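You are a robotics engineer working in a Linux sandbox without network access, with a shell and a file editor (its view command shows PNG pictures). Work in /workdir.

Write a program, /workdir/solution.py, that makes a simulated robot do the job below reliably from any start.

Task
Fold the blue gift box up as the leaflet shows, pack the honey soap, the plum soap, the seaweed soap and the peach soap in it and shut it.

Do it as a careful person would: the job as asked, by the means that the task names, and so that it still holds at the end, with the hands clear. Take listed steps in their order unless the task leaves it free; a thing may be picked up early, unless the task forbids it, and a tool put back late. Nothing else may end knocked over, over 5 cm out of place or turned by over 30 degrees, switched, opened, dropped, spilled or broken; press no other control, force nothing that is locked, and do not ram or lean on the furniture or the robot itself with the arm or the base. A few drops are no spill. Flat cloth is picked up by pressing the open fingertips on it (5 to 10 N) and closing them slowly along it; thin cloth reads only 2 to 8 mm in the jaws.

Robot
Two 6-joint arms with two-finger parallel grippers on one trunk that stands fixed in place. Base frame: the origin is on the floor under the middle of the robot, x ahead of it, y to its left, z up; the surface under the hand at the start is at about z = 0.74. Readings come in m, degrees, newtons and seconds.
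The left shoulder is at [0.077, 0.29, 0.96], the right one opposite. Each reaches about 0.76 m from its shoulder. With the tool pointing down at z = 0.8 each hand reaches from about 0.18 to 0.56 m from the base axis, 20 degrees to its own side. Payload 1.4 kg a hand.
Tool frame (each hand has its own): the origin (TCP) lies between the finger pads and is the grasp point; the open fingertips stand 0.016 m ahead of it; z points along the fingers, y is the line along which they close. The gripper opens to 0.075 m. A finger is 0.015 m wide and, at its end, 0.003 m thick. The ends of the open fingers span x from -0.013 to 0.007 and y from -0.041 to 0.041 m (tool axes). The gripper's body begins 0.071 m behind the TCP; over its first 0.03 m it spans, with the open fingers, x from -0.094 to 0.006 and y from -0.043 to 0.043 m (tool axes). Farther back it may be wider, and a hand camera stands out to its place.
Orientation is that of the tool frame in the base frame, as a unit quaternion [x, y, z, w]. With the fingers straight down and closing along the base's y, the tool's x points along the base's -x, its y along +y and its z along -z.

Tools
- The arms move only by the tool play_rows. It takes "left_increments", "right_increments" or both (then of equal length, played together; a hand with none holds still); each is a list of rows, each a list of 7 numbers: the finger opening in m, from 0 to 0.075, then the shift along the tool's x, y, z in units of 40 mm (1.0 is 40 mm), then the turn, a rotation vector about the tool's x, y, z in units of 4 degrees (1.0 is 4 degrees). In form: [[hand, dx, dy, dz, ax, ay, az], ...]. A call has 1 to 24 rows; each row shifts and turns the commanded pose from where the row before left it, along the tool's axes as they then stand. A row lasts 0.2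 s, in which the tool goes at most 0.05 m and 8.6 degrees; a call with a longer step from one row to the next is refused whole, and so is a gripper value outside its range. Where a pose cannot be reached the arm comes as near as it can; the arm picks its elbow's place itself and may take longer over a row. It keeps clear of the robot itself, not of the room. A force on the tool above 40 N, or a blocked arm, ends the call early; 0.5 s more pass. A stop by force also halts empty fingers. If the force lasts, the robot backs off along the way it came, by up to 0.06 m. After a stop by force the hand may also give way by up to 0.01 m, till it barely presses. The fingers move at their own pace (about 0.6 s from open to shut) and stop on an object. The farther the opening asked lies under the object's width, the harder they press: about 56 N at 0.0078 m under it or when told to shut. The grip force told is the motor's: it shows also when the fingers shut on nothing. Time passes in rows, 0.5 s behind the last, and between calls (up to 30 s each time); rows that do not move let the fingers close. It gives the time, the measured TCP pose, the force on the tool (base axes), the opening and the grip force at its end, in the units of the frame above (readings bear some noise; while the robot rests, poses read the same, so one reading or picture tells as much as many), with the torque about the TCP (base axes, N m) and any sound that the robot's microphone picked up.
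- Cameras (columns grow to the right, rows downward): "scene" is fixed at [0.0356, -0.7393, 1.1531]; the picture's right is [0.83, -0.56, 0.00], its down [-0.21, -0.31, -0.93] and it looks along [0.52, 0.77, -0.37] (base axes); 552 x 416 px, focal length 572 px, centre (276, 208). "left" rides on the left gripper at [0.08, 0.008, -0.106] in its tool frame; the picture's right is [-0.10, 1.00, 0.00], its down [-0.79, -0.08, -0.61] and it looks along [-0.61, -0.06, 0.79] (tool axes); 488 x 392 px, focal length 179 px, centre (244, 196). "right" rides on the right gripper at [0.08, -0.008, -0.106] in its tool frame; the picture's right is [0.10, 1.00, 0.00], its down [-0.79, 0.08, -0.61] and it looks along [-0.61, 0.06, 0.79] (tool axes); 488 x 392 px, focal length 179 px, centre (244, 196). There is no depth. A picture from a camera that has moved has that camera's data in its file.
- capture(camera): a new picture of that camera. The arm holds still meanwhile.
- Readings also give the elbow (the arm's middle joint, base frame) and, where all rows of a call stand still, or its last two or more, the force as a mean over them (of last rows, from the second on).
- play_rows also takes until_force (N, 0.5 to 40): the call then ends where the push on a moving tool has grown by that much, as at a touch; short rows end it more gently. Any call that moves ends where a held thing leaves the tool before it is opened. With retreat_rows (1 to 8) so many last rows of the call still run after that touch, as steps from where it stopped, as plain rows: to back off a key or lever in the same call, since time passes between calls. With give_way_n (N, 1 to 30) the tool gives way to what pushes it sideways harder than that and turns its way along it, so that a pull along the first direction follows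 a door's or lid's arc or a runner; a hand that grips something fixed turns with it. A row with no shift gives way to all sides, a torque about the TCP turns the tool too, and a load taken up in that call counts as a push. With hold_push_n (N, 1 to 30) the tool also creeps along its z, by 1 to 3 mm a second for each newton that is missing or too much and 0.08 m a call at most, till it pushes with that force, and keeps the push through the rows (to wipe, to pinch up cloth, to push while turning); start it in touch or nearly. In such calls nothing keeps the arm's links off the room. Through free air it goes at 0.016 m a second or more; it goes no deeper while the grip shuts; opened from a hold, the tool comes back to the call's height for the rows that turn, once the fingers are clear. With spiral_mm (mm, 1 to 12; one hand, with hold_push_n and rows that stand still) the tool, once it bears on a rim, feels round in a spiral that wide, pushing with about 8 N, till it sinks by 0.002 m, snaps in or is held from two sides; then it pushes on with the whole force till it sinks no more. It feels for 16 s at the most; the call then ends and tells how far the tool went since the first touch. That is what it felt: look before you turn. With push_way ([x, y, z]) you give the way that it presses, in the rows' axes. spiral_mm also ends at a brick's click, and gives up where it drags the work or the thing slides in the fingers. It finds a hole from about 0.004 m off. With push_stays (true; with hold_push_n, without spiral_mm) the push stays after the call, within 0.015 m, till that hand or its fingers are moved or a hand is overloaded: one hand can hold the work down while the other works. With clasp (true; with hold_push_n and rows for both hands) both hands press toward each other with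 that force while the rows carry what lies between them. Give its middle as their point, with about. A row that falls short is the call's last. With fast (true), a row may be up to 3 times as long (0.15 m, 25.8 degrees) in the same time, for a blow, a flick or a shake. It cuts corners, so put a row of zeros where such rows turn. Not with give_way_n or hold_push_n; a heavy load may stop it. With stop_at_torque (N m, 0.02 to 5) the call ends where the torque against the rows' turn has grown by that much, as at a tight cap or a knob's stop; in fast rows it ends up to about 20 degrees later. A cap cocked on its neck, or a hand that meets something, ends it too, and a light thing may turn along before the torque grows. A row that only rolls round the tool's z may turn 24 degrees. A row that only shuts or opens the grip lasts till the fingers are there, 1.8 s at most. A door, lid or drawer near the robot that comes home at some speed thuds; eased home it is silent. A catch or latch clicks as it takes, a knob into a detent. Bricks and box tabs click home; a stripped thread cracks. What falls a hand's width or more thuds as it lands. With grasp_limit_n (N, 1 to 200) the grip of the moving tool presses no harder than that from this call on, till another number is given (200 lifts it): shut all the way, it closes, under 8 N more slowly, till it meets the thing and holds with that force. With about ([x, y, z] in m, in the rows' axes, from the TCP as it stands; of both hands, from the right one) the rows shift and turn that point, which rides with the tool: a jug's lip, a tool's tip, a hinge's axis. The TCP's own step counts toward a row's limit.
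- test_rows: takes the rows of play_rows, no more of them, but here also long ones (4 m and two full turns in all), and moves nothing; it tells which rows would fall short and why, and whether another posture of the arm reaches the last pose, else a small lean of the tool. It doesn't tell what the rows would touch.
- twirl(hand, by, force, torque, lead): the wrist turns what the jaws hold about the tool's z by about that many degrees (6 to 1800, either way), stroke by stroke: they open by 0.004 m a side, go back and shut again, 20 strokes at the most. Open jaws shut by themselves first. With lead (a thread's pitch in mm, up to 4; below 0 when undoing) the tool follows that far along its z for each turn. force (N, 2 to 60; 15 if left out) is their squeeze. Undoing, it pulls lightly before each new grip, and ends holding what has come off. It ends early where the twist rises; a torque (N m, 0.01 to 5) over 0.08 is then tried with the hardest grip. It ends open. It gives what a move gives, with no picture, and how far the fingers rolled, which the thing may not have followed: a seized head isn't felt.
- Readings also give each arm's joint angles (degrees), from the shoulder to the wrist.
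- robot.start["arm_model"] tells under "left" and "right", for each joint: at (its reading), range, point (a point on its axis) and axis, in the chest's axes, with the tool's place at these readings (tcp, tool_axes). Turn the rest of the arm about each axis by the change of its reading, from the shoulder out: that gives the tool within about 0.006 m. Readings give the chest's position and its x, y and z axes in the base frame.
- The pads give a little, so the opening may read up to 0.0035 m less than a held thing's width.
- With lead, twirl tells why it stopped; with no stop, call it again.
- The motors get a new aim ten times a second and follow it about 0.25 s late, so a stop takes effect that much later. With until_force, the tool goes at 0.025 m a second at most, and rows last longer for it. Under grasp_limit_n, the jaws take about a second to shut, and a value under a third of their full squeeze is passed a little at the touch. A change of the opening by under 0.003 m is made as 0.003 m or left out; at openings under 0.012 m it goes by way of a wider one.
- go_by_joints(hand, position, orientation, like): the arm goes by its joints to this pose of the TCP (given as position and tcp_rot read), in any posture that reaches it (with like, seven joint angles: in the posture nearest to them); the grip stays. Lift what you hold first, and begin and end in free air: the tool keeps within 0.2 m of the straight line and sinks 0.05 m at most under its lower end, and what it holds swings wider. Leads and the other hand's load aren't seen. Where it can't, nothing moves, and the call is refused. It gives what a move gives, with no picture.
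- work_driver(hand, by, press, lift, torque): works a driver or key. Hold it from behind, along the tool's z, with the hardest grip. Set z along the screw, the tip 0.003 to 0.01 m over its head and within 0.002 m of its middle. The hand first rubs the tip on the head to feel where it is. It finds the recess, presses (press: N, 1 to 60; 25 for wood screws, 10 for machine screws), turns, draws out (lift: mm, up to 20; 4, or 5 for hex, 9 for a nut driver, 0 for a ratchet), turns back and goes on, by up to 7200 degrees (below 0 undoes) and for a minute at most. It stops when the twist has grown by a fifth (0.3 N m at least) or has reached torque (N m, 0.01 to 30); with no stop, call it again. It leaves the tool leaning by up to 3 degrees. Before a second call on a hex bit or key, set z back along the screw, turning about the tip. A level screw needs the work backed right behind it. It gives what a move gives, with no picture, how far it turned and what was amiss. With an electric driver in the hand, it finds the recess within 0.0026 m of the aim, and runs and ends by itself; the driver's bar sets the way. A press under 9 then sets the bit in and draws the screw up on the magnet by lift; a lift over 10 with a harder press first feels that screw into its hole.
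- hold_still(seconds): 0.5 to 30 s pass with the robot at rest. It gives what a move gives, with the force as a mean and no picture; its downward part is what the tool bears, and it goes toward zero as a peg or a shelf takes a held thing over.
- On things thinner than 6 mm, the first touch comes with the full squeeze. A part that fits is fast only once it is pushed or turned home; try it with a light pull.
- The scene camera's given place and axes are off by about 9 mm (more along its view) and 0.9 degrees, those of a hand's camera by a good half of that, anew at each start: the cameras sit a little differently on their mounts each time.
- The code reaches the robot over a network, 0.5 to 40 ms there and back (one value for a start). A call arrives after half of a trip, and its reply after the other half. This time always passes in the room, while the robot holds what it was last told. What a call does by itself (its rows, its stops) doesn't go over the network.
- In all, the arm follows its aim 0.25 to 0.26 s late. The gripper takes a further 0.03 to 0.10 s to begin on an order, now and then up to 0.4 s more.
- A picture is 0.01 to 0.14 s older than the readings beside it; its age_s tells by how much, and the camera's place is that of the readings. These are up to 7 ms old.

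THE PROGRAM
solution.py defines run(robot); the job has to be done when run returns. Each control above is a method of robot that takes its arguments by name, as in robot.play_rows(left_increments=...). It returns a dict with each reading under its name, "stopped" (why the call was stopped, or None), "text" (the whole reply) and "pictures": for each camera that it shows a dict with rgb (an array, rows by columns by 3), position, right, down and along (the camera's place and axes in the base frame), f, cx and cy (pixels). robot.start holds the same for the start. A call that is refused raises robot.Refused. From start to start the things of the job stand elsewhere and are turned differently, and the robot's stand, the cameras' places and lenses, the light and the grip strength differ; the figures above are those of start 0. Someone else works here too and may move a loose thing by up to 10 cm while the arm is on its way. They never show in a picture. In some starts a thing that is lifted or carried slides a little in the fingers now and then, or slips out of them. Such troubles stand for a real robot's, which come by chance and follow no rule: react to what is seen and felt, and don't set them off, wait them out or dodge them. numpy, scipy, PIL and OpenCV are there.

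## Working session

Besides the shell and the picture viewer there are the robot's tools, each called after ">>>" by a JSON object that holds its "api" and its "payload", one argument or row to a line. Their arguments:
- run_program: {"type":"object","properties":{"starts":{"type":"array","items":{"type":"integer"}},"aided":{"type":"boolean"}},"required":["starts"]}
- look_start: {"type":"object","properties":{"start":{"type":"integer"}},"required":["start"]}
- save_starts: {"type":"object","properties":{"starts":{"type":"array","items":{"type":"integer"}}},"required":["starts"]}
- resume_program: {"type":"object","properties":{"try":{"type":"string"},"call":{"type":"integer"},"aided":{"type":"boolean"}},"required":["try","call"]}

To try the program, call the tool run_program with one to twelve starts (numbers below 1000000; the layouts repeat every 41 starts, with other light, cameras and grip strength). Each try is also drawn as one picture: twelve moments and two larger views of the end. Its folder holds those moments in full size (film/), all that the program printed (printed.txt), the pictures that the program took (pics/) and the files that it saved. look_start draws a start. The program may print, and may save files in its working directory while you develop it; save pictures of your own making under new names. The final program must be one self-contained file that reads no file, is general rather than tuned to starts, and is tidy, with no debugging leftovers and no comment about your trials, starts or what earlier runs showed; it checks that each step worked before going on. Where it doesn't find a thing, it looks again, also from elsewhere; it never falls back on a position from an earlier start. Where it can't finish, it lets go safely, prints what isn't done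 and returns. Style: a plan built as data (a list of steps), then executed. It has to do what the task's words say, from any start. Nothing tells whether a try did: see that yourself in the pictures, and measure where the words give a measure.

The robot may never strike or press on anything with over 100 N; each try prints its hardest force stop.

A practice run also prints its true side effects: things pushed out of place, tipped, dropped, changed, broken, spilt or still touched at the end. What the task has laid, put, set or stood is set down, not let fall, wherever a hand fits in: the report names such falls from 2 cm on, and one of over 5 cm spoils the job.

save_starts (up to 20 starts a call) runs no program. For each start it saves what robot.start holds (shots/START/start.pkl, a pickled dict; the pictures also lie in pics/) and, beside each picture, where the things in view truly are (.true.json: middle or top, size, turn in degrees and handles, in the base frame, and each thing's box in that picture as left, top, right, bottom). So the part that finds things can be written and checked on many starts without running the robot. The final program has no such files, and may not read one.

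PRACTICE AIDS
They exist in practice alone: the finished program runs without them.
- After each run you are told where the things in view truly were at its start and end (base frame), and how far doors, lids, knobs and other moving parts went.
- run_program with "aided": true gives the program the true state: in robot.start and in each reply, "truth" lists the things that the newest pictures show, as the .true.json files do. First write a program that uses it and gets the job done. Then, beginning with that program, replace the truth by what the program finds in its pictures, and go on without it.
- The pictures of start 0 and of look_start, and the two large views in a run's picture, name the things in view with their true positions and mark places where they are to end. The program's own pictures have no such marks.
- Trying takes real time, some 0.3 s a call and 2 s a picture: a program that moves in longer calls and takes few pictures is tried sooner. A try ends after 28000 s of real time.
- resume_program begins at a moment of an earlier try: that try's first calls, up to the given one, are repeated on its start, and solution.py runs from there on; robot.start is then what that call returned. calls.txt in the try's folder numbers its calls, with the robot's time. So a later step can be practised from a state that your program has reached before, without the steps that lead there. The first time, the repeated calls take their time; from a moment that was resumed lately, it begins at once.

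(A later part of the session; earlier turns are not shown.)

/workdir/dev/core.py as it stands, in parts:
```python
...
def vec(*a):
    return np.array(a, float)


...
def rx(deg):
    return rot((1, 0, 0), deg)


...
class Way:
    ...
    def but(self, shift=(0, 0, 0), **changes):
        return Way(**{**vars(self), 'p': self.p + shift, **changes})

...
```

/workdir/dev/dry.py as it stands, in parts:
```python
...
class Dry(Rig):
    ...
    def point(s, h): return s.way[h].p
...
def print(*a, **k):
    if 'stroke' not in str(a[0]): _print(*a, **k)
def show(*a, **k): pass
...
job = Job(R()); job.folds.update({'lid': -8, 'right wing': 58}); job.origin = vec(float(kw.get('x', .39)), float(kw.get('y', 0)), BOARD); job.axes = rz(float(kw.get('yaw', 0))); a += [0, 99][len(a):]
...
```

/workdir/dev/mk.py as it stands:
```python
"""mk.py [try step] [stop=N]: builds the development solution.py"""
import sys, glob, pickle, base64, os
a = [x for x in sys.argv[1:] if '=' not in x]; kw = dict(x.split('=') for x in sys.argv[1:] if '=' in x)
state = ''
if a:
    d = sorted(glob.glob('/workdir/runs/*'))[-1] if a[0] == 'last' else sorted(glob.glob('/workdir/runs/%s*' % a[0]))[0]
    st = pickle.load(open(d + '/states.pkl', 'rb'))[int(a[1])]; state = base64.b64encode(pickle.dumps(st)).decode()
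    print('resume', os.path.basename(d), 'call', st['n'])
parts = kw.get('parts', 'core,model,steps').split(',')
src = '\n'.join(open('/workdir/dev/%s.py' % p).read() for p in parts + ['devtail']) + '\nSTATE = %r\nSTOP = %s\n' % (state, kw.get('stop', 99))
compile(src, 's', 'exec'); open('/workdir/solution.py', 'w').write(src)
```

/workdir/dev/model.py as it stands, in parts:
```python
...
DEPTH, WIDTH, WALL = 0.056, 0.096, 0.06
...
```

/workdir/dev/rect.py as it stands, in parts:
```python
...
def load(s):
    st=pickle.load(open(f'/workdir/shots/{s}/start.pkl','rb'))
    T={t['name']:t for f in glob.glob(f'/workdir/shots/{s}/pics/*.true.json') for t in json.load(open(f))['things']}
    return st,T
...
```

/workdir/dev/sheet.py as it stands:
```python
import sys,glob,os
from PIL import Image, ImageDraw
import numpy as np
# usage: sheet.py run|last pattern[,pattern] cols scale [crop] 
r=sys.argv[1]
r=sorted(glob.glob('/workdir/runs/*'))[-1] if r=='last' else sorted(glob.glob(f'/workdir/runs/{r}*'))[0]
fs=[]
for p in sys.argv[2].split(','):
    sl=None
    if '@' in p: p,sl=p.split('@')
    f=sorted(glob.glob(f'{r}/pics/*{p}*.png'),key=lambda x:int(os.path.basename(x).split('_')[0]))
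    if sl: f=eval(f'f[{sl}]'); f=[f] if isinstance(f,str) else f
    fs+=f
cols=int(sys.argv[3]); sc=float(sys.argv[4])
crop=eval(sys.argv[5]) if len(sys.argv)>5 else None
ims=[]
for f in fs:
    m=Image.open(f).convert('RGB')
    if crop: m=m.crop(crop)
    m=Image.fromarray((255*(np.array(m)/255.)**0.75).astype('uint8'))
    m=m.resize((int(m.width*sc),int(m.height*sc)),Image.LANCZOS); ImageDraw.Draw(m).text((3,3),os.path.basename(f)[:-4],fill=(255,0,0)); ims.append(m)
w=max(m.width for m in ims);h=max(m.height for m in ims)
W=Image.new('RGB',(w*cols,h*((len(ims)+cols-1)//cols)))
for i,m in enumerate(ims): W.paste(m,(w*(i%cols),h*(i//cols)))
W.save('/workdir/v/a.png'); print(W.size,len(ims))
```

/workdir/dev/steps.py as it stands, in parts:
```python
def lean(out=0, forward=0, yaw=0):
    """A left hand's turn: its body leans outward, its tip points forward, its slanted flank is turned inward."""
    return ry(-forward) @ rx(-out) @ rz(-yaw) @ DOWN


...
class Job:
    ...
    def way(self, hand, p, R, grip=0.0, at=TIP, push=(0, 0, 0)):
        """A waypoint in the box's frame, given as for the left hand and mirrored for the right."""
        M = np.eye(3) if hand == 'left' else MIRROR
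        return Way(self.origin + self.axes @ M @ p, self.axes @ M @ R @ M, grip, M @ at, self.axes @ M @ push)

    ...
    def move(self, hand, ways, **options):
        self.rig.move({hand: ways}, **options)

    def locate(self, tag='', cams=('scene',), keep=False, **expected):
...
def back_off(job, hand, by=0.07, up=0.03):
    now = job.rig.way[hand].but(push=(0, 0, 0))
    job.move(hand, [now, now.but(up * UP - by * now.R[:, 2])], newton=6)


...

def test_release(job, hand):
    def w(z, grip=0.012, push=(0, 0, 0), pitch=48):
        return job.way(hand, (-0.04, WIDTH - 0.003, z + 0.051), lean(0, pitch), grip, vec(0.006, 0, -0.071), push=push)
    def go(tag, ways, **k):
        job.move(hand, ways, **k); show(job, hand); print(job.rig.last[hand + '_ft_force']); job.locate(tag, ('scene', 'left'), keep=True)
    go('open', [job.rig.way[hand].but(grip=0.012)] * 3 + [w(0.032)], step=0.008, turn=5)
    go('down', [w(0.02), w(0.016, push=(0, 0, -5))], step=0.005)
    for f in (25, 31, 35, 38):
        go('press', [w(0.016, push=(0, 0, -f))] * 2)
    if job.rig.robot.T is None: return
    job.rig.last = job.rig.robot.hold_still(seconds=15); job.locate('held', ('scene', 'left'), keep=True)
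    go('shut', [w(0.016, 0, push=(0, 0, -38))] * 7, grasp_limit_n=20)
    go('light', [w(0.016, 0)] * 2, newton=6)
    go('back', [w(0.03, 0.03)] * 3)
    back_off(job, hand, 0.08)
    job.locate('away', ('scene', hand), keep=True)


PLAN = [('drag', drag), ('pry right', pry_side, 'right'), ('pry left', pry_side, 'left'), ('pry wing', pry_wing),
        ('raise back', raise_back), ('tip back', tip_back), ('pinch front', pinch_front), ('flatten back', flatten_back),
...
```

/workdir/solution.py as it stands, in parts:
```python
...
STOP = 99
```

```bash
cd /workdir; python3 dev/sheet.py last "scene@-4:-1" 3 2.8 "(170,130,370,330)"; python3 - <<'E'
import json,glob
import numpy as np
for f in sorted(glob.glob('/workdir/runs/055*/pics/*right.json')+glob.glob('/workdir/runs/054*/pics/*right.json')):
    j=json.load(open(f)); print(f[-30:], np.round(j['position'],3), np.round(j['along'],2))
E
```

```text
(1680, 560) 3
54_start23/pics/303_right.json [ 0.26  -0.11   0.854] [ 0.89  0.05 -0.44]
54_start23/pics/306_right.json [ 0.273 -0.111  0.801] [ 0.99  0.06 -0.08]
54_start23/pics/309_right.json [ 0.276 -0.11   0.788] [ 1.    0.06 -0.06]
54_start23/pics/312_right.json [ 0.276 -0.111  0.788] [ 1.    0.06 -0.06]
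54_start23/pics/315_right.json [ 0.274 -0.111  0.786] [ 1.    0.06 -0.07]
54_start23/pics/318_right.json [ 0.27  -0.114  0.781] [ 0.99  0.06 -0.08]
54_start23/pics/321_right.json [ 0.27  -0.116  0.78 ] [ 0.99  0.06 -0.08]
54_start23/pics/324_right.json [ 0.277 -0.111  0.787] [ 1.    0.05 -0.05]
54_start23/pics/327_right.json [ 0.274 -0.113  0.79 ] [ 1.    0.05 -0.07]
54_start23/pics/330_right.json [ 0.215 -0.115  0.876] [ 1.    0.05 -0.07]
55_start23/pics/303_right.json [ 0.26  -0.11   0.854] [ 0.89  0.05 -0.44]
55_start23/pics/319_right.json [ 0.277 -0.108  0.788] [ 1.    0.06 -0.05]
```

View /workdir/v/a.png

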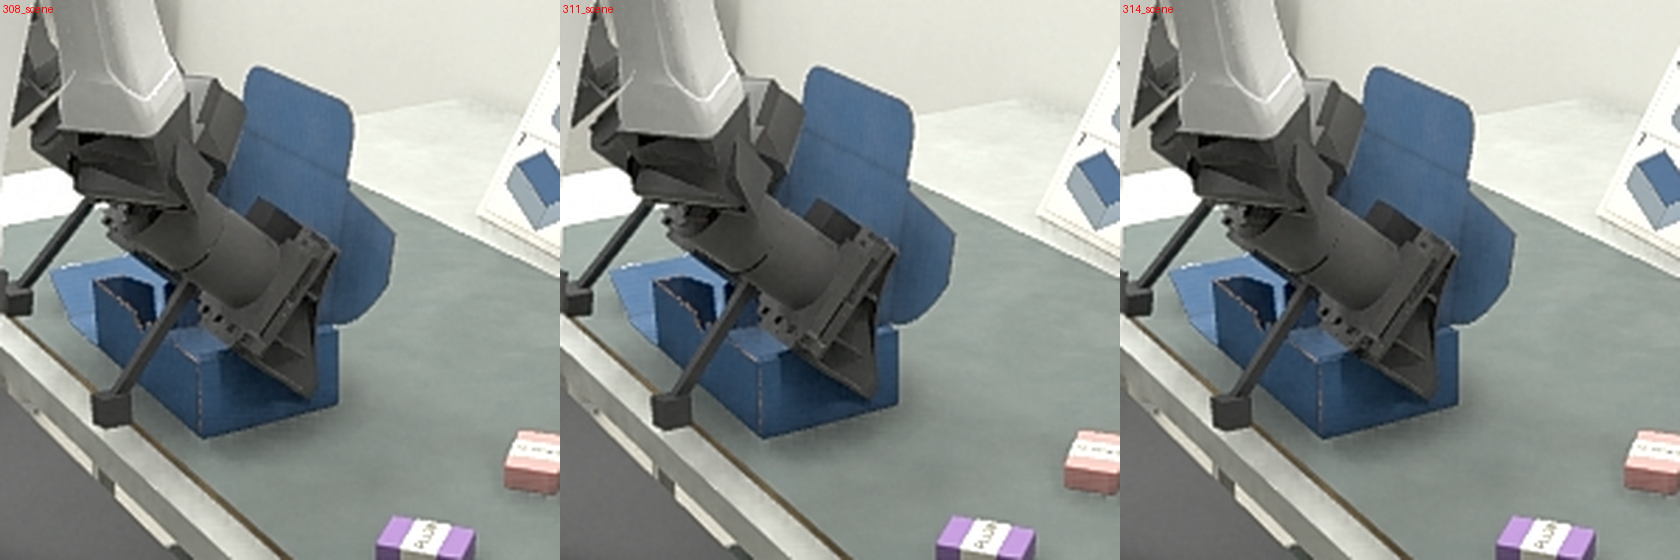

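```bash
cd /workdir; grep -h "wall top turns" runs/05[123]*/printed.txt | head -3; ls runs/051_start23/pics | grep right.png | tr '\n' ' '; python3 - <<'E'
from PIL import Image
import glob
f=sorted(glob.glob('runs/051_start23/pics/*right.png'))
g=sorted(glob.glob('runs/055_start23/pics/*left.png'))
ims=[Image.open(x).resize((830,666),Image.LANCZOS) for x in (f[-5],f[-4],f[-3],g[-2])]
o=Image.new('RGB',(1660,1332)); [o.paste(m,(830*(i%2),666*(i//2))) for i,m in enumerate(ims)]; o.point(lambda v:255*(v/255)**.6).save('v/a.png')
E
```

```text
272_right.png 276_right.png 281_right.png 284_right.png 287_right.png 290_right.png 293_right.png 296_right.png 299_right.png 302_right.png 305_right.png 
```

View /workdir/v/a.png

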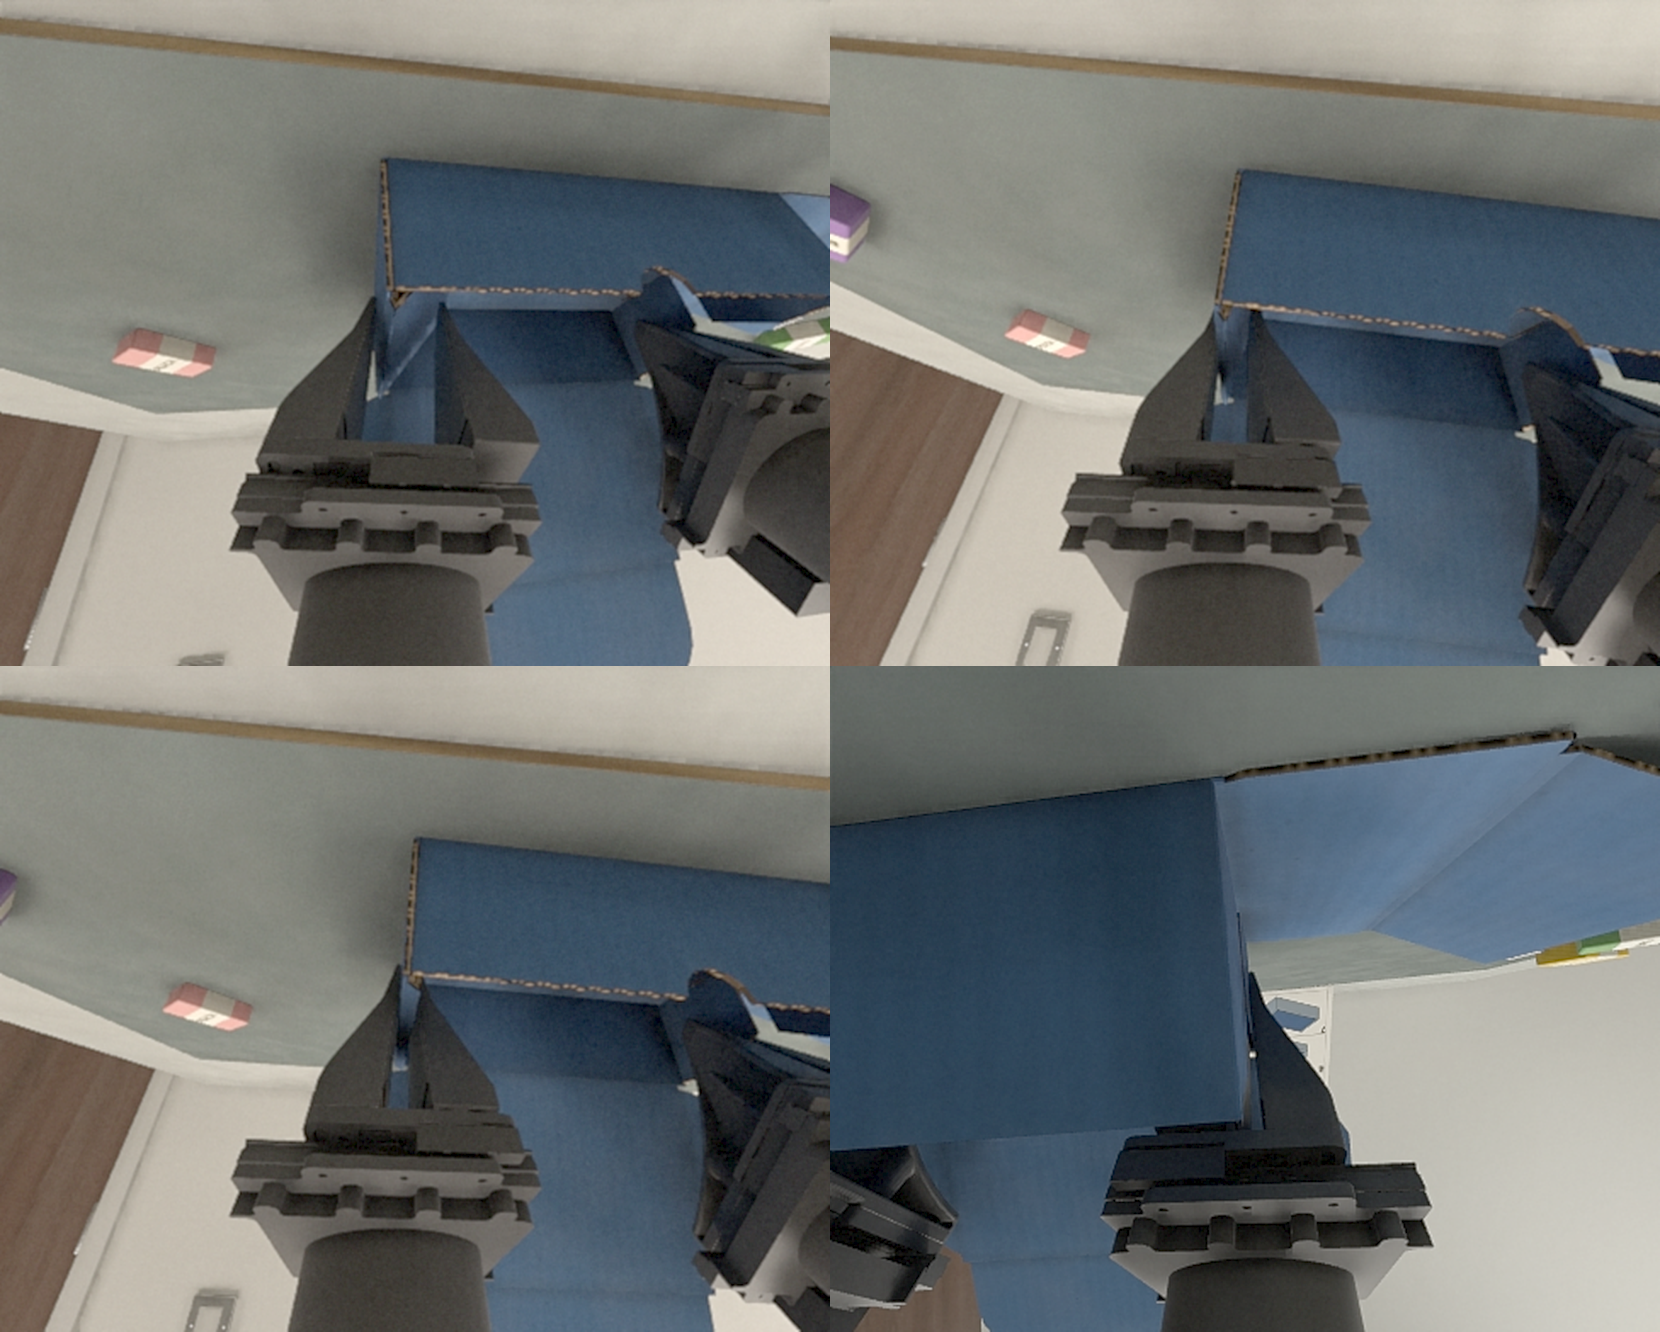

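```bash
cd /workdir; python3 - <<'E'
from PIL import Image
import glob
f=sorted(glob.glob('runs/032_start23/pics/*right.png')); print(len(f))
g=sorted(glob.glob('runs/051_start23/pics/*right.png'))
ims=[Image.open(x).crop((120,60,400,260)).resize((840,600),Image.LANCZOS) for x in (f[1],f[2],g[2],g[4])]
o=Image.new('RGB',(1680,1200)); [o.paste(m,(840*(i%2),600*(i//2))) for i,m in enumerate(ims)]; o.point(lambda v:255*(v/255)**.7).save('v/a.png')
E
```

```text
10
```

View /workdir/v/a.png

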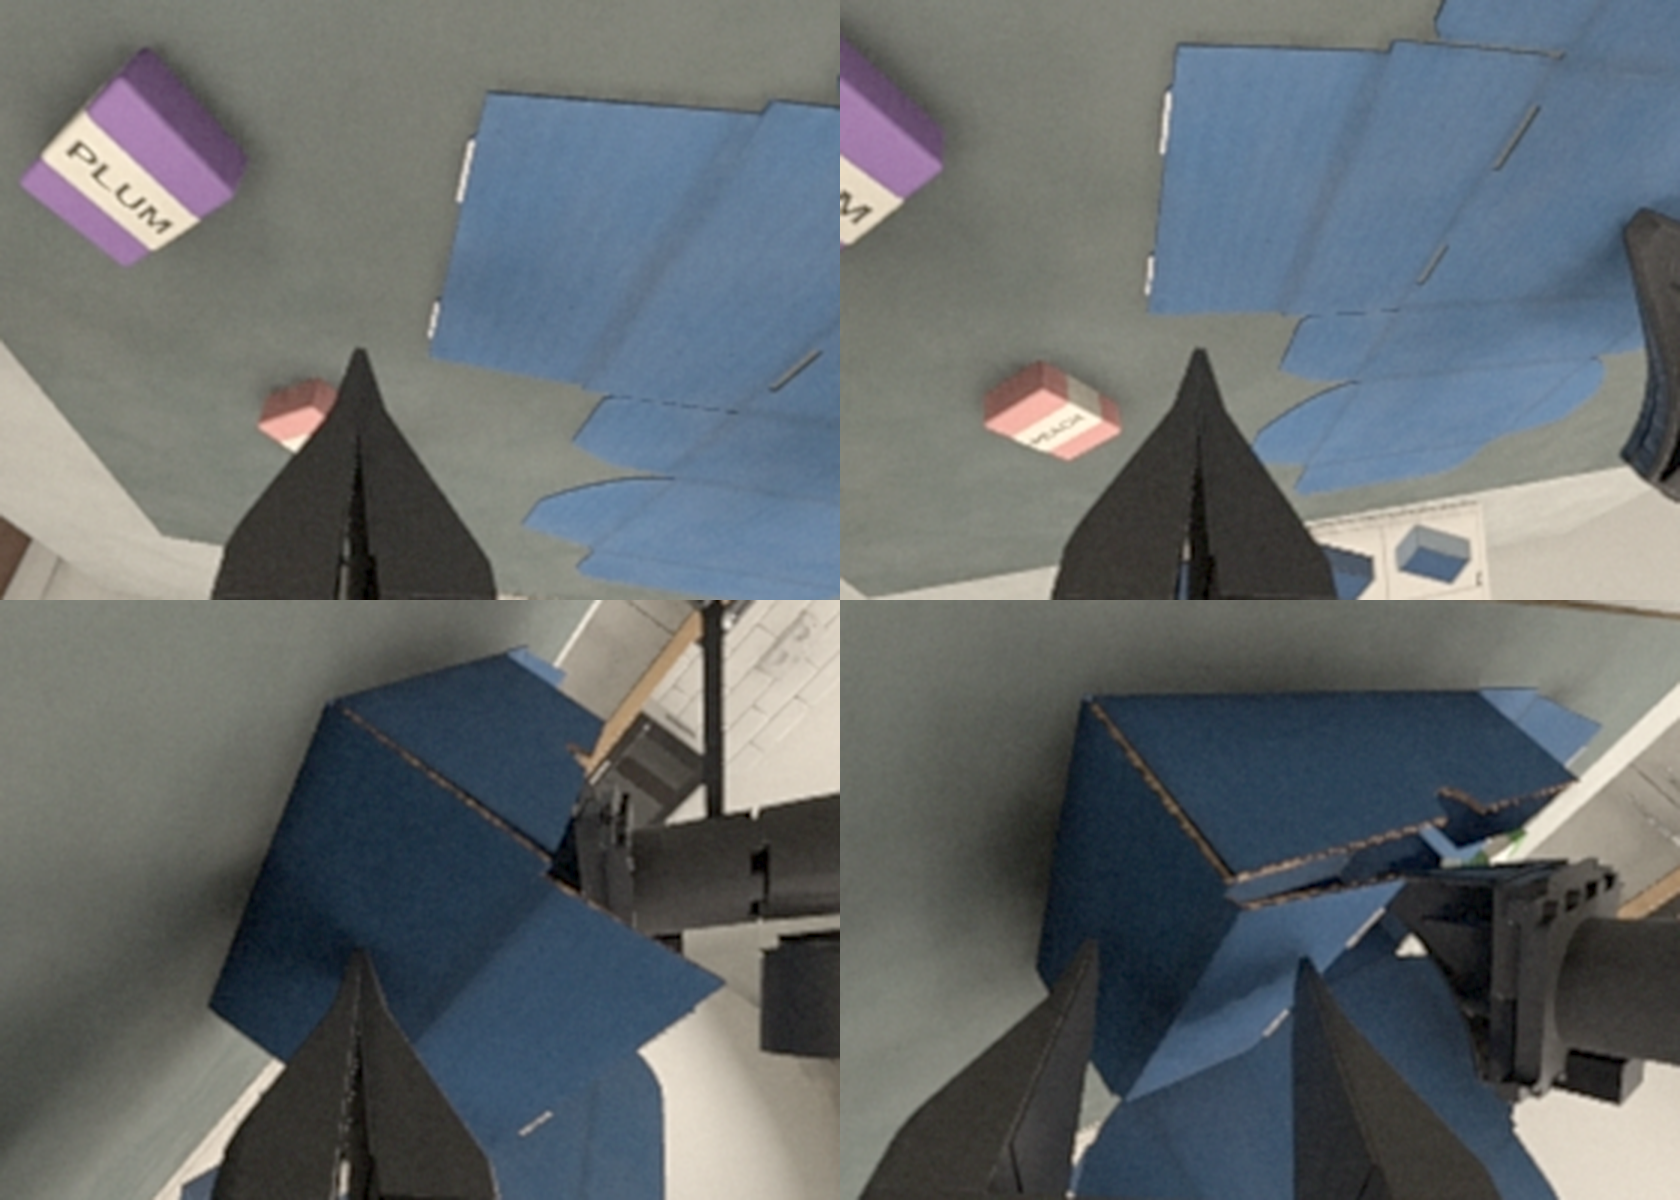

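```bash
cd /workdir; head -42 runs/032_start18/log.txt | cut -c1-110; echo; head -14 runs/030_start18/log.txt | cut -c1-110; echo; grep -E "riw" runs/025*/log.txt runs/027*/log.txt runs/028*/log.txt runs/029*/log.txt | head -20 | cut -c1-150
```

```text
STEP 0 drag #0
  #1   [0.394, 0.04, 0.75] -90.0 
  #5   [0.37, 0.04, 0.75] -90.0 
STEP 1 pry right #5
   stroke -5 [10, 10, 23] 1
  #14 lift rwt=-1 [0.37, 0.04, 0.75] -90.0 
   stroke 18 [7, 3] 1
  #19 widen  [0.37, 0.04, 0.75] -90.0 
   stroke -1 [10, 9, 7] 2
  #25 lift riw=3 [0.37, 0.04, 0.75] -90.0 
   stroke 18 [7, 3] 1
  #30 widen riw=7 rwt=8 [0.37, 0.04, 0.75] -90.0 
   stroke 3 [10, 13, 15] 2
  #36 lift riw=10 rwt=11 [0.371, 0.04, 0.75] -90.0 
   stroke 18 [12, 4] 1
  #41 widen riw=9 rwt=10 [0.371, 0.04, 0.75] -90.0 
   stroke -8 [7, 13, 19] 1
  #47 lift riw=13 rwt=12 [0.371, 0.04, 0.75] -90.0 
   stroke 18 [14, 3] 1
  #52 widen riw=12 rwt=12 [0.371, 0.04, 0.75] -90.0 
   stroke 8 [13, 20, 18] 2
  #58 lift riw=13 rwt=12 [0.371, 0.04, 0.75] -90.0 
   stroke 18 [14, 3] 1
  #63 widen riw=12 rwt=12 [0.371, 0.04, 0.75] -90.0 
   stroke -3 [9, 18, 21] 1
  #69 lift riw=14 rwt=14 [0.371, 0.04, 0.75] -90.0 
   stroke 18 [15, 3] 1
  #74 widen riw=13 rwt=13 [0.371, 0.04, 0.75] -90.0 
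   stroke 12 [14, 22, 16] 2
  #80 lift riw=14 rwt=14 [0.371, 0.04, 0.75] -90.0 
   stroke 18 [16, 2] 1
  #85 widen riw=13 rwt=13 [0.371, 0.04, 0.75] -90.0 
   stroke 1 [11, 21] 0
   stroke -5 [8, 22] 0
   stroke -1 [10, 23] 0
   stroke 3 [12, 24] 0
   stroke -8 [6, 20] 0
   stroke 8 [14, 26] 0
   stroke -3 [9, 22] 0
   stroke 12 [15, 25] 0
   stroke 1 [11, 25] 0
FAILED Trouble('a flap would not lift')

STEP 0 pry front #0
  #1   [0.394, 0.04, 0.75] -90.0 
   pry 6 [1, 1, 8] True
  #12   [0.394, 0.04, 0.75] -90.0 
STEP 1 drag #12
  #13   [0.394, 0.04, 0.75] -90.0 
  #17   [0.369, 0.041, 0.75] -90.0 
STEP 2 pry right #17
   pry 6 [9, 36] False
   pry 2 [9, 38] False
   pry 9 [8, 8, 6] True
  #36  riw=22 rwt=3 [0.369, 0.041, 0.75] -90.0 
STEP 3 pry left #36
   pry 6 [6, 36] False

runs/028_start1/log.txt:  #46  fw=16 riw=14 [0.378, 0.041, 0.75] -89.0 
runs/028_start1/log.txt:  #58  fw=16 liw=9 riw=14 [0.378, 0.041, 0.75] -89.0 
runs/028_start1/log.txt:  #69  fw=16 liw=9 riw=14 rlw=13 [0.379, 0.04, 0.75] -89.0 
runs/028_start1/log.txt:  #74 under fw=16 liw=9 riw=14 rlw=14 [0.38, 0.041, 0.75] -89.0 
runs/028_start1/log.txt:  #76 15 fw=16 liw=9 riw=14 rlw=58 [0.38, 0.041, 0.75] -88.0 
runs/028_start1/log.txt:  #78 30 fw=16 liw=9 riw=14 rlw=95 [0.38, 0.041, 0.75] -88.0 
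runs/028_start1/log.txt:  #80 60 fw=16 liw=9 riw=14 rlw=46 [0.38, 0.041, 0.75] -88.0 
runs/028_start1/log.txt:  #82 90 fw=16 liw=9 riw=14 rlw=46 [0.38, 0.041, 0.75] -88.0 
runs/028_start1/log.txt:  #84 rel fw=16 liw=9 riw=14 rlw=46 [0.38, 0.041, 0.75] -88.0 
runs/028_start1/log.txt:  #89 135 fw=16 liw=9 riw=14 rlw=46 [0.38, 0.041, 0.75] -88.0 
runs/028_start1/log.txt:  #91 150 fw=16 liw=9 riw=14 rlw=46 [0.38, 0.041, 0.75] -88.0 
runs/028_start1/log.txt:  #93 rel fw=16 liw=9 riw=14 rlw=46 [0.38, 0.041, 0.75] -88.0 
runs/028_start1/log.txt:  #95 160 fw=16 liw=9 riw=14 rlw=46 [0.38, 0.041, 0.75] -88.0 
runs/028_start1/log.txt:  #97 rel fw=16 liw=9 riw=14 rlw=46 [0.38, 0.041, 0.75] -88.0 
```

```bash
cd /workdir; python3 - <<'E'
s=open('dev/steps.py').read()
a=s.index('def test_release'); b=s.index('PLAN = [')
s=s[:a]+'''def test_release(job, hand):
    def w(z, grip=0.022, push=(0, 0, 0), pitch=47, tilt=16, y=0.008):
        return job.way(hand, (-0.032, WIDTH - y, z + 0.051), rx(tilt) @ lean(0, pitch), grip, vec(0.006, 0, -0.071), push=push)
    def go(tag, ways, **k):
        job.move(hand, ways, **k); show(job, hand); print(job.rig.last[hand + '_ft_force']); job.locate(tag, ('scene', hand), keep=True)
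    go('open', [job.rig.way[hand].but(grip=0.022)] * 3 + [w(0.034, y=0.01)], step=0.008, turn=5)
    go('down', [w(0.02), w(0.016, push=(0, 0, -5))], step=0.005)
    for f in (18, 24, 29, 33):
        go('press', [w(0.016, push=(0, 0, -f))] * 2)
    go('shut', [w(0.016, 0, push=(0, 0, -33))] * 7, grasp_limit_n=8)
    go('light', [w(0.016, 0)] * 2, newton=6)
    go('back', [w(0.034, 0.03)] * 3)
    back_off(job, hand, 0.08)
    job.locate('away', ('scene', hand), keep=True)


'''+s[b:]
open('dev/steps.py','w').write(s)
E
python3 dev/dry.py 22 22 | grep -v '^\[' ; python3 dev/mk.py 051 22
```

```text
22 release
    go 342 {'GAP': -2}
    go 342 {'GAP': -1, 'r low cam': 16}
    go 342 {'r low cam': 16, 'GAP': 5}
    go 342 {'r low cam': 16, 'GAP': 5}
    go 342 {'r low cam': 16, 'GAP': 5}
    go 342 {'r low cam': 16, 'GAP': 5}
    go 342 {'r low cam': 16, 'GAP': 5}
    go 342 {'r low cam': 16, 'GAP': 5}
    go 342 {'r low cam': 21, 'GAP': 1}
    back_off 44 {'GAP': -3}
resume 051_start23 call 252
```

```bash
cd /workdir; python3 - <<'E'
s=open('dev/steps.py').read()
s=s.replace("def w(z, grip=0.022, push=(0, 0, 0), pitch=47, tilt=16, y=0.008):","def w(z, grip=0.032, push=(0, 0, 0), pitch=47, tilt=2, y=-0.008):")
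s=s.replace("rx(tilt) @ lean(0, pitch), grip","rx(tilt) @ lean(0, pitch, 22), grip")
s=s.replace("but(grip=0.022)] * 3 + [w(0.034, y=0.01)]","but(grip=0.032)] * 3 + [w(0.036)]").replace("w(0.034, 0.03)","w(0.036, 0.04)")
s=s.replace("    go('shut', [w(0.016, 0, push=(0, 0, -33))] * 7, grasp_limit_n=8)\n    go('light', [w(0.016, 0)] * 2, newton=6)\n","    go('in', [w(0.016, 0.022, push=(0, 0, -33))] * 4, grasp_limit_n=8)\n    go('light', [w(0.016, 0.022)] * 2, newton=6)\n")
s=s.replace("w(0.02), w(0.016, push=(0, 0, -5))","w(0.024), w(0.019, push=(0, 0, -5))").replace("w(0.016,","w(0.019,")
open('dev/steps.py','w').write(s)
E
python3 dev/dry.py 22 22 all=1 | grep -v '^\[' | cut -c1-300; python3 dev/mk.py 051 22
```

```text
22 release
    go 342 {'r finger/right top': 2, 'r finger/right inner': 0, 'r finger/right front ear': 4, 'r finger/right outer': 5, 'r finger/right back ear': 1}
    go 342 {'r finger/right outer': 5, 'r finger/right top': 2, 'r finger/right inner': 0, 'r finger/right front ear': 2, 'r finger/right back ear': 1, 'r low cam': 23}
    go 342 {'r low cam': 23, 'r finger/right outer': 5, 'r finger/right top': 3, 'r finger/right inner': 0, 'r finger/right front ear': 2, 'r finger/right back ear': 1}
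    go 342 {'r low cam': 23, 'r finger/right outer': 5, 'r finger/right top': 3, 'r finger/right inner': 0, 'r finger/right front ear': 2, 'r finger/right back ear': 1}
    go 342 {'r low cam': 23, 'r finger/right outer': 5, 'r finger/right top': 3, 'r finger/right inner': 0, 'r finger/right front ear': 2, 'r finger/right back ear': 1}
    go 342 {'r low cam': 23, 'r finger/right outer': 5, 'r finger/right top': 3, 'r finger/right inner': 0, 'r finger/right front ear': 2, 'r finger/right back ear': 1}
    go 342 {'r low cam': 23, 'r finger/right outer': 0, 'r finger/right top': 1, 'r finger/right inner': 0, 'r finger/right front ear': 2, 'r finger/right back ear': 0}
    go 342 {'r low cam': 23, 'r finger/right outer': 0, 'r finger/right top': 1, 'r finger/right inner': 0, 'r finger/right front ear': 2, 'r finger/right back ear': 0}
    go 342 {'r finger/right top': 5, 'r finger/right inner': 4, 'r finger/right front ear': 5, 'r finger/right back ear': 5}
    back_off 44 {'r finger/right top': 5, 'r finger/right inner': 4, 'r finger/right front ear': 7, 'r finger/right back ear': 5}
resume 051_start23 call 252
```

>>> {"api": "resume_program", "payload": {
  "try": "051_start23",
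  "call": 252,
  "aided": true
}}

```text
start 23: the program ran to its end; ended at 418 s after 30 calls; force stops 0; side effects: gift box left back ear is still touched; picture: runs/056_start23/film.png
truly, at the start (base frame, m): blue gift box middle [0.444, -0.01, 0.75], turned -90.0 degrees; honey soap middle [0.576, 0.369, 0.758], turned -109.0 degrees; blue gift box inside top [0.448, -0.01, 0.751], turned -90.0 degrees; plum soap middle [0.37, -0.324, 0.758], turned -51.0 degrees; seaweed soap middle [0.493, 0.327, 0.758], turned 129.0 degrees; peach soap middle [0.5, -0.272, 0.758], turned 41.0 degrees; blue gift box right front ear middle [0.36, -0.128, 0.75], turned to -0.0 degrees (shut 90.0, open 0.0); blue gift box front wall middle [0.358, -0.01, 0.75], turned to 0.0 degrees (shut 90.0, open 0.0); blue gift box right outer wall middle [0.444, -0.136, 0.75], turned to 0.0 degrees (shut 90.0, open 0.0); blue gift box right wall top middle [0.444, -0.168, 0.75], turned to -0.0 degrees (shut 90.0, open 0.0); blue gift box left front ear middle [0.36, 0.108, 0.75], turned to -0.0 degrees (shut 90.0, open 0.0); blue gift box right inner wall middle [0.444, -0.2, 0.75], turned to -0.0 degrees (shut 90.0, open 0.0); blue gift box left outer wall middle [0.444, 0.116, 0.75], turned to 0.0 degrees (shut 90.0, open 0.0); blue gift box right back ear middle [0.528, -0.128, 0.75], turned to 0.0 degrees (shut 90.0, open 0.0); blue gift box back wall middle [0.53, -0.01, 0.75], turned to -0.0 degrees (shut 90.0, open 0.0); gift box work board middle [0.528, -0.01, 0.744], turned -90.0 degrees
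truly, at the end (base frame, m): blue gift box middle [0.39, -0.019, 0.75], turned -90.0 degrees; honey soap middle [0.576, 0.369, 0.758], turned -109.0 degrees; plum soap middle [0.37, -0.325, 0.758], turned -51.0 degrees; seaweed soap middle [0.493, 0.326, 0.758], turned 129.0 degrees; peach soap middle [0.5, -0.273, 0.758], turned 41.0 degrees; blue gift box left back ear middle [0.421, 0.075, 0.778], turned to 88.6 degrees (shut 90.0, open 0.0); blue gift box left outer wall middle [0.39, 0.107, 0.75], turned to 0.7 degrees (shut 90.0, open 0.0); blue gift box left front ear middle [0.358, 0.074, 0.779], turned to 91.0 degrees (shut 90.0, open 0.0); blue gift box right inner wall middle [0.389, -0.123, 0.809], turned to 74.0 degrees (shut 90.0, open 0.0); blue gift box left wall top middle [0.391, 0.139, 0.751], turned to -0.2 degrees (shut 90.0, open 0.0); blue gift box right wall top middle [0.389, -0.152, 0.8], turned to 39.4 degrees (shut 90.0, open 0.0); blue gift box left lid wing middle [0.454, 0.091, 0.866], turned to -1.0 degrees (shut 90.0, open 0.0); blue gift box right front ear middle [0.357, -0.112, 0.779], turned to 89.6 degrees (shut 90.0, open 0.0); blue gift box back wall middle [0.445, -0.019, 0.78], turned to 91.4 degrees (shut 90.0, open 0.0); blue gift box left inner wall middle [0.391, 0.169, 0.763], turned to 23.6 degrees (shut 90.0, open 0.0); blue gift box right lid wing middle [0.457, -0.129, 0.865], turned to -11.2 degrees (shut 90.0, open 0.0)
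truly, parts that move: blue gift box right front ear turns from 90 (shut) to 0 (open) degrees: -0 at the start, -0 to 90 on the way, 89.6 at the end; blue gift box front wall turns from 90 (shut) to 0 (open) degrees: 0 at the start, 0 to 88.2 on the way, 88.2 at the end; blue gift box right outer wall turns from 90 (shut) to 0 (open) degrees: 0 at the start, 0 to 90.4 on the way, 89.8 at the end; blue gift box right wall top turns from 90 (shut) to 0 (open) degrees: -0 at the start, -0 to 75.7 on the way, 39.4 at the end; blue gift box left front ear turns from 90 (shut) to 0 (open) degrees: -0 at the start, -0 to 91 on the way, 91 at the end; blue gift box right inner wall turns from 90 (shut) to 0 (open) degrees: -0 at the start, -0 to 129.6 on the way, 74 at the end; blue gift box left outer wall turns from 90 (shut) to 0 (open) degrees: 0 at the start, 0 to 0.8 on the way, 0.7 at the end; blue gift box right back ear turns from 90 (shut) to 0 (open) degrees: 0 at the start, 0 to 0 on the way, 0 at the end
```

```bash
cd /workdir; dev/log | cut -c1-190
```

```text
STEP 22 release #252
 t400  r [ -32. -104.   87.] err [1. 5. 3.] F [ 1.5 -1.5 -1.3] g31.8
[2.2, 3.5, -0.5]
  #255 open bw=91 fw=88 lbe=88 lfe=91 liw=24 l=-8 rbe=90 rfe=90 riw=130 rlw=-11 row=90 rwt=42 [0.39, -0.019, 0.75] -90.0 
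 t402  r [ -32. -104.   70.] err [-1.  4.  2.] F [ 2.1 -1.3 -6.8] g31.8
[0.4, 0.4, 5.6]
  #258 down bw=91 fw=88 lbe=88 lfe=91 liw=24 l=-8 rbe=90 rfe=90 riw=127 rlw=-11 row=90 rwt=48 [0.39, -0.019, 0.75] -90.0 
 t404  r [ -32. -104.   70.] err [-2.  4. -0.] F [  1.4  -1.5 -18. ] g31.8
[-1.6, 0.0, 14.9]
  #261 press bw=91 fw=88 lbe=88 lfe=91 liw=24 l=-8 rbe=90 rfe=90 riw=119 rlw=-11 row=90 rwt=56 [0.39, -0.019, 0.75] -90.0 
 t405  r [ -32. -104.   70.] err [-3.  4. -2.] F [  1.1  -1.6 -23.1] g32.2
[-0.3, 0.9, 20.7]
  #264 press bw=91 fw=88 lbe=89 lfe=91 liw=24 l=-8 rbe=90 rfe=90 riw=108 rlw=-11 row=90 rwt=68 [0.39, -0.019, 0.75] -90.0 
 t406  r [ -32. -104.   70.] err [-5.  3. -4.] F [  0.8  -1.7 -27.4] g32.2
[0.4, 0.8, 23.7]
  #267 press bw=91 fw=88 lbe=88 lfe=91 liw=24 l=-8 rbe=90 rfe=90 riw=108 rlw=-11 row=90 rwt=75 [0.39, -0.019, 0.75] -90.0 
 t407  r [ -32. -104.   70.] err [-7.  2. -8.] F [ -1.   -2.  -28.3] g32.6
[0.5, 1.4, 27.8]
  #270 press bw=91 fw=88 lbe=88 lfe=91 liw=24 l=-8 rbe=90 rfe=90 riw=108 rlw=-11 row=89 rwt=76 [0.39, -0.019, 0.75] -90.0 
 t413  r [ -32. -104.   70.] err [-7.  2. -8.] F [ -1.   -2.2 -28.3] g29.6
[0.3, 0.7, 26.3]
  #273 in bw=91 fw=88 lbe=88 lfe=91 liw=24 l=-8 rbe=90 rfe=90 riw=108 rlw=-11 row=90 rwt=76 [0.39, -0.019, 0.75] -90.0 
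 t415  r [ -32. -104.   70.] err [1. 4. 2.] F [ 0.7 -1.5 -0.5] g21.5
[0.3, 1.8, 0.8]
  #276 light bw=91 fw=88 lbe=88 lfe=91 liw=24 l=-8 rbe=90 rfe=90 riw=108 rlw=-11 row=90 rwt=70 [0.39, -0.019, 0.75] -90.0 
 t416  r [ -32. -104.   87.] err [-1.  2. -3.] F [-1.1 -1.2  2.6] g39.6
[0.3, 0.6, -1.8]
  #279 back bw=91 fw=88 lbe=88 lfe=91 liw=24 l=-8 rbe=90 rfe=90 riw=112 rlw=-11 row=90 rwt=63 [0.39, -0.019, 0.75] -90.0 
  #282 away bw=91 fw=88 lbe=89 lfe=91 liw=24 l=-8 rbe=90 rfe=90 riw=74 rlw=-11 row=90 rwt=39 [0.39, -0.019, 0.75] -90.0 
```

```bash
cd /workdir
python3 - <<'E'
s=open('dev/steps.py').read()
a=s.index('def test_release'); b=s.index('PLAN = [')
s=s[:a]+'''def test_release(job, hand):
    def w(z, grip=0.013, push=(0, 0, 0), pitch=47, y=0.003):
        return job.way(hand, (-0.036, WIDTH - y, z + 0.051), lean(0, pitch), grip, vec(0.006, 0, -0.071), push=push)
    def go(tag, ways, **k):
        job.move(hand, ways, **k); show(job, hand); print(job.rig.last[hand + '_ft_force']); job.locate(tag, ('scene', 'left', hand), keep=True)
    go('open', [job.rig.way[hand].but(grip=0.013)] * 3 + [w(0.036)], step=0.008, turn=5)
    go('down', [w(0.024), w(0.019, push=(0, 0, -5))], step=0.005)
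    go('press', [w(0.019, push=(0, 0, -30))] * 2)
    go('shut', [w(0.019, 0, push=(0, 0, -30))] * 7, grasp_limit_n=7)
    go('shut', [w(0.019, 0, push=(0, 0, -30))] * 7, grasp_limit_n=20)
    go('open', [w(0.019, 0.013, push=(0, 0, -30))] * 4)
    go('light', [w(0.019)] * 2, newton=6)
    go('back', [w(0.036, 0.03)] * 3)
    back_off(job, hand, 0.08)
    job.locate('away', ('scene', hand), keep=True)


'''+s[b:]
open('dev/steps.py','w').write(s)
E
python3 dev/dry.py 22 22 | grep -v '^\[' | cut -c1-300; python3 dev/mk.py 051 22
```

```text
22 release
    go 342 {'r low cam': 19}
    go 342 {'r low cam': 19}
    go 342 {'r low cam': 19}
    go 342 {'r low cam': 19}
    go 342 {'r low cam': 19}
    go 342 {'r low cam': 19}
    go 342 {'r low cam': 23}
resume 051_start23 call 252
```

>>> {"api": "resume_program", "payload": {
  "try": "051_start23",
  "call": 252,
  "aided": true
}}

```text
start 23: the program ran to its end; ended at 415 s after 35 calls; force stops 0; side effects: gift box left back ear is still touched; picture: runs/057_start23/film.png
truly, at the start (base frame, m): blue gift box middle [0.444, -0.01, 0.75], turned -90.0 degrees; honey soap middle [0.576, 0.369, 0.758], turned -109.0 degrees; blue gift box inside top [0.448, -0.01, 0.751], turned -90.0 degrees; plum soap middle [0.37, -0.324, 0.758], turned -51.0 degrees; seaweed soap middle [0.493, 0.327, 0.758], turned 129.0 degrees; peach soap middle [0.5, -0.272, 0.758], turned 41.0 degrees; blue gift box right front ear middle [0.36, -0.128, 0.75], turned to -0.0 degrees (shut 90.0, open 0.0); blue gift box front wall middle [0.358, -0.01, 0.75], turned to 0.0 degrees (shut 90.0, open 0.0); blue gift box right outer wall middle [0.444, -0.136, 0.75], turned to 0.0 degrees (shut 90.0,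 open 0.0); blue gift box right wall top middle [0.444, -0.168, 0.75], turned to -0.0 degrees (shut 90.0, open 0.0); blue gift box left front ear middle [0.36, 0.108, 0.75], turned to -0.0 degrees (shut 90.0, open 0.0); blue gift box right inner wall middle [0.444, -0.2, 0.75], turned to -0.0 degrees (shut 90.0, open 0.0); blue gift box left outer wall middle [0.444, 0.116, 0.75], turned to 0.0 degrees (shut 90.0, open 0.0); blue gift box right back ear middle [0.528, -0.128, 0.75], turned to 0.0 degrees (shut 90.0, open 0.0); blue gift box back wall middle [0.53, -0.01, 0.75], turned to -0.0 degrees (shut 90.0, open 0.0); gift box work board middle [0.528, -0.01, 0.744], turned -90.0 degrees
truly, at the end (base frame, m): blue gift box middle [0.389, -0.014, 0.75], turned -92.0 degrees; honey soap middle [0.576, 0.368, 0.758], turned -109.0 degrees; plum soap middle [0.37, -0.325, 0.758], turned -51.0 degrees; seaweed soap middle [0.493, 0.326, 0.758], turned 129.0 degrees; peach soap middle [0.5, -0.273, 0.758], turned 41.0 degrees; blue gift box left back ear middle [0.422, 0.078, 0.778], turned to 90.4 degrees (shut 90.0, open 0.0); blue gift box left outer wall middle [0.393, 0.112, 0.75], turned to 0.7 degrees (shut 90.0, open 0.0); blue gift box left front ear middle [0.36, 0.08, 0.779], turned to 91.0 degrees (shut 90.0, open 0.0); blue gift box right inner wall middle [0.387, -0.119, 0.81], turned to 74.2 degrees (shut 90.0, open 0.0); blue gift box left wall top middle [0.394, 0.144, 0.751], turned to -0.2 degrees (shut 90.0, open 0.0); blue gift box right wall top middle [0.386, -0.147, 0.8], turned to 38.5 degrees (shut 90.0, open 0.0); blue gift box left lid wing middle [0.456, 0.094, 0.866], turned to -1.0 degrees (shut 90.0, open 0.0); blue gift box right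 front ear middle [0.355, -0.107, 0.779], turned to 89.5 degrees (shut 90.0, open 0.0); blue gift box back wall middle [0.445, -0.016, 0.78], turned to 91.4 degrees (shut 90.0, open 0.0); blue gift box right lid wing middle [0.454, -0.126, 0.865], turned to -11.2 degrees (shut 90.0, open 0.0); blue gift box left inner wall middle [0.394, 0.173, 0.763], turned to 23.6 degrees (shut 90.0, open 0.0)
truly, parts that move: blue gift box right front ear turns from 90 (shut) to 0 (open) degrees: -0 at the start, -0 to 90.1 on the way, 89.5 at the end; blue gift box front wall turns from 90 (shut) to 0 (open) degrees: 0 at the start, 0 to 88.2 on the way, 88.2 at the end; blue gift box right outer wall turns from 90 (shut) to 0 (open) degrees: 0 at the start, 0 to 90.5 on the way, 51.8 at the end; blue gift box right wall top turns from 90 (shut) to 0 (open) degrees: -0 at the start, -0 to 74.5 on the way, 38.5 at the end; blue gift box left front ear turns from 90 (shut) to 0 (open) degrees: -0 at the start, -0 to 91 on the way, 91 at the end; blue gift box right inner wall turns from 90 (shut) to 0 (open) degrees: -0 at the start, -0 to 129.3 on the way, 74.2 at the end; blue gift box left outer wall turns from 90 (shut) to 0 (open) degrees: 0 at the start, 0 to 0.8 on the way, 0.7 at the end; blue gift box right back ear turns from 90 (shut) to 0 (open) degrees: 0 at the start, 0 to 0 on the way, 0 at the end
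```

```bash
cd /workdir; dev/log | cut -c1-190
```

```text
STEP 22 release #252
 t400  r [-36. -93.  87.] err [-0.  4.  2.] F [ 1.5 -1.4 -0.8] g12.6
[1.7, 1.6, 0.0]
  #256 open bw=91 fw=88 lbe=90 lfe=91 liw=24 l=-8 rbe=90 rfe=90 riw=129 rlw=-11 row=90 rwt=42 [0.39, -0.013, 0.75] -92.0 
 t401  r [-36. -93.  70.] err [-1.  3.  1.] F [ 1.7 -1.  -6.3] g12.9
[-1.1, 0.7, 7.4]
  #260 down bw=91 fw=88 lbe=90 lfe=91 liw=24 l=-8 rbe=90 rfe=90 riw=128 rlw=-11 row=90 rwt=47 [0.39, -0.013, 0.75] -92.0 
 t404  r [-36. -93.  70.] err [-6.  1. -6.] F [ -0.5  -1.9 -26.8] g12.6
[1.8, 2.1, 22.7]
  #264 press bw=91 fw=88 lbe=90 lfe=91 liw=24 l=-8 rbe=90 rfe=90 riw=128 rlw=-11 row=90 rwt=74 [0.389, -0.014, 0.75] -91.0 
 t406  r [-36. -93.  70.] err [-6.  0. -6.] F [ -0.3  -1.6 -27.2] g6.3
[-0.9, 0.6, 23.4]
  #268 shut bw=91 fw=88 lbe=90 lfe=91 liw=24 l=-8 rbe=90 rfe=90 riw=128 rlw=-11 row=90 rwt=74 [0.389, -0.014, 0.75] -91.0 
 t408  r [-36. -93.  70.] err [-6.  0. -6.] F [ -0.5  -1.8 -26.7] g5.9
[-0.4, -0.9, 24.5]
  #272 shut bw=91 fw=88 lbe=90 lfe=91 liw=24 l=-8 rbe=90 rfe=90 riw=128 rlw=-11 row=90 rwt=74 [0.389, -0.014, 0.75] -91.0 
 t410  r [-36. -93.  70.] err [-6.  3. -6.] F [ -0.6  -2.3 -26.2] g12.9
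[-0.7, 1.4, 24.3]
  #276 open bw=91 fw=88 lbe=90 lfe=91 liw=24 l=-8 rbe=90 rfe=90 riw=128 rlw=-11 row=90 rwt=74 [0.389, -0.014, 0.75] -91.0 
 t412  r [-36. -93.  70.] err [0. 4. 1.] F [ 0.1 -1.3  0.2] g12.9
[1.9, 3.4, -3.5]
  #280 light bw=91 fw=88 lbe=90 lfe=91 liw=24 l=-8 rbe=90 rfe=90 riw=128 rlw=-11 row=90 rwt=70 [0.389, -0.014, 0.75] -91.0 
 t413  r [-36. -93.  87.] err [-1.  2. -1.] F [-0.2 -1.   1.1] g30.0
[-0.5, -0.2, 0.1]
  #284 back bw=91 fw=88 lbe=90 lfe=91 liw=24 l=-8 rbe=90 rfe=90 riw=106 rlw=-11 row=89 rwt=59 [0.389, -0.014, 0.75] -91.0 
  #287 away bw=91 fw=88 lbe=90 lfe=91 liw=24 l=-8 rbe=90 rfe=90 riw=74 rlw=-11 row=52 rwt=38 [0.389, -0.014, 0.75] -92.0 
```

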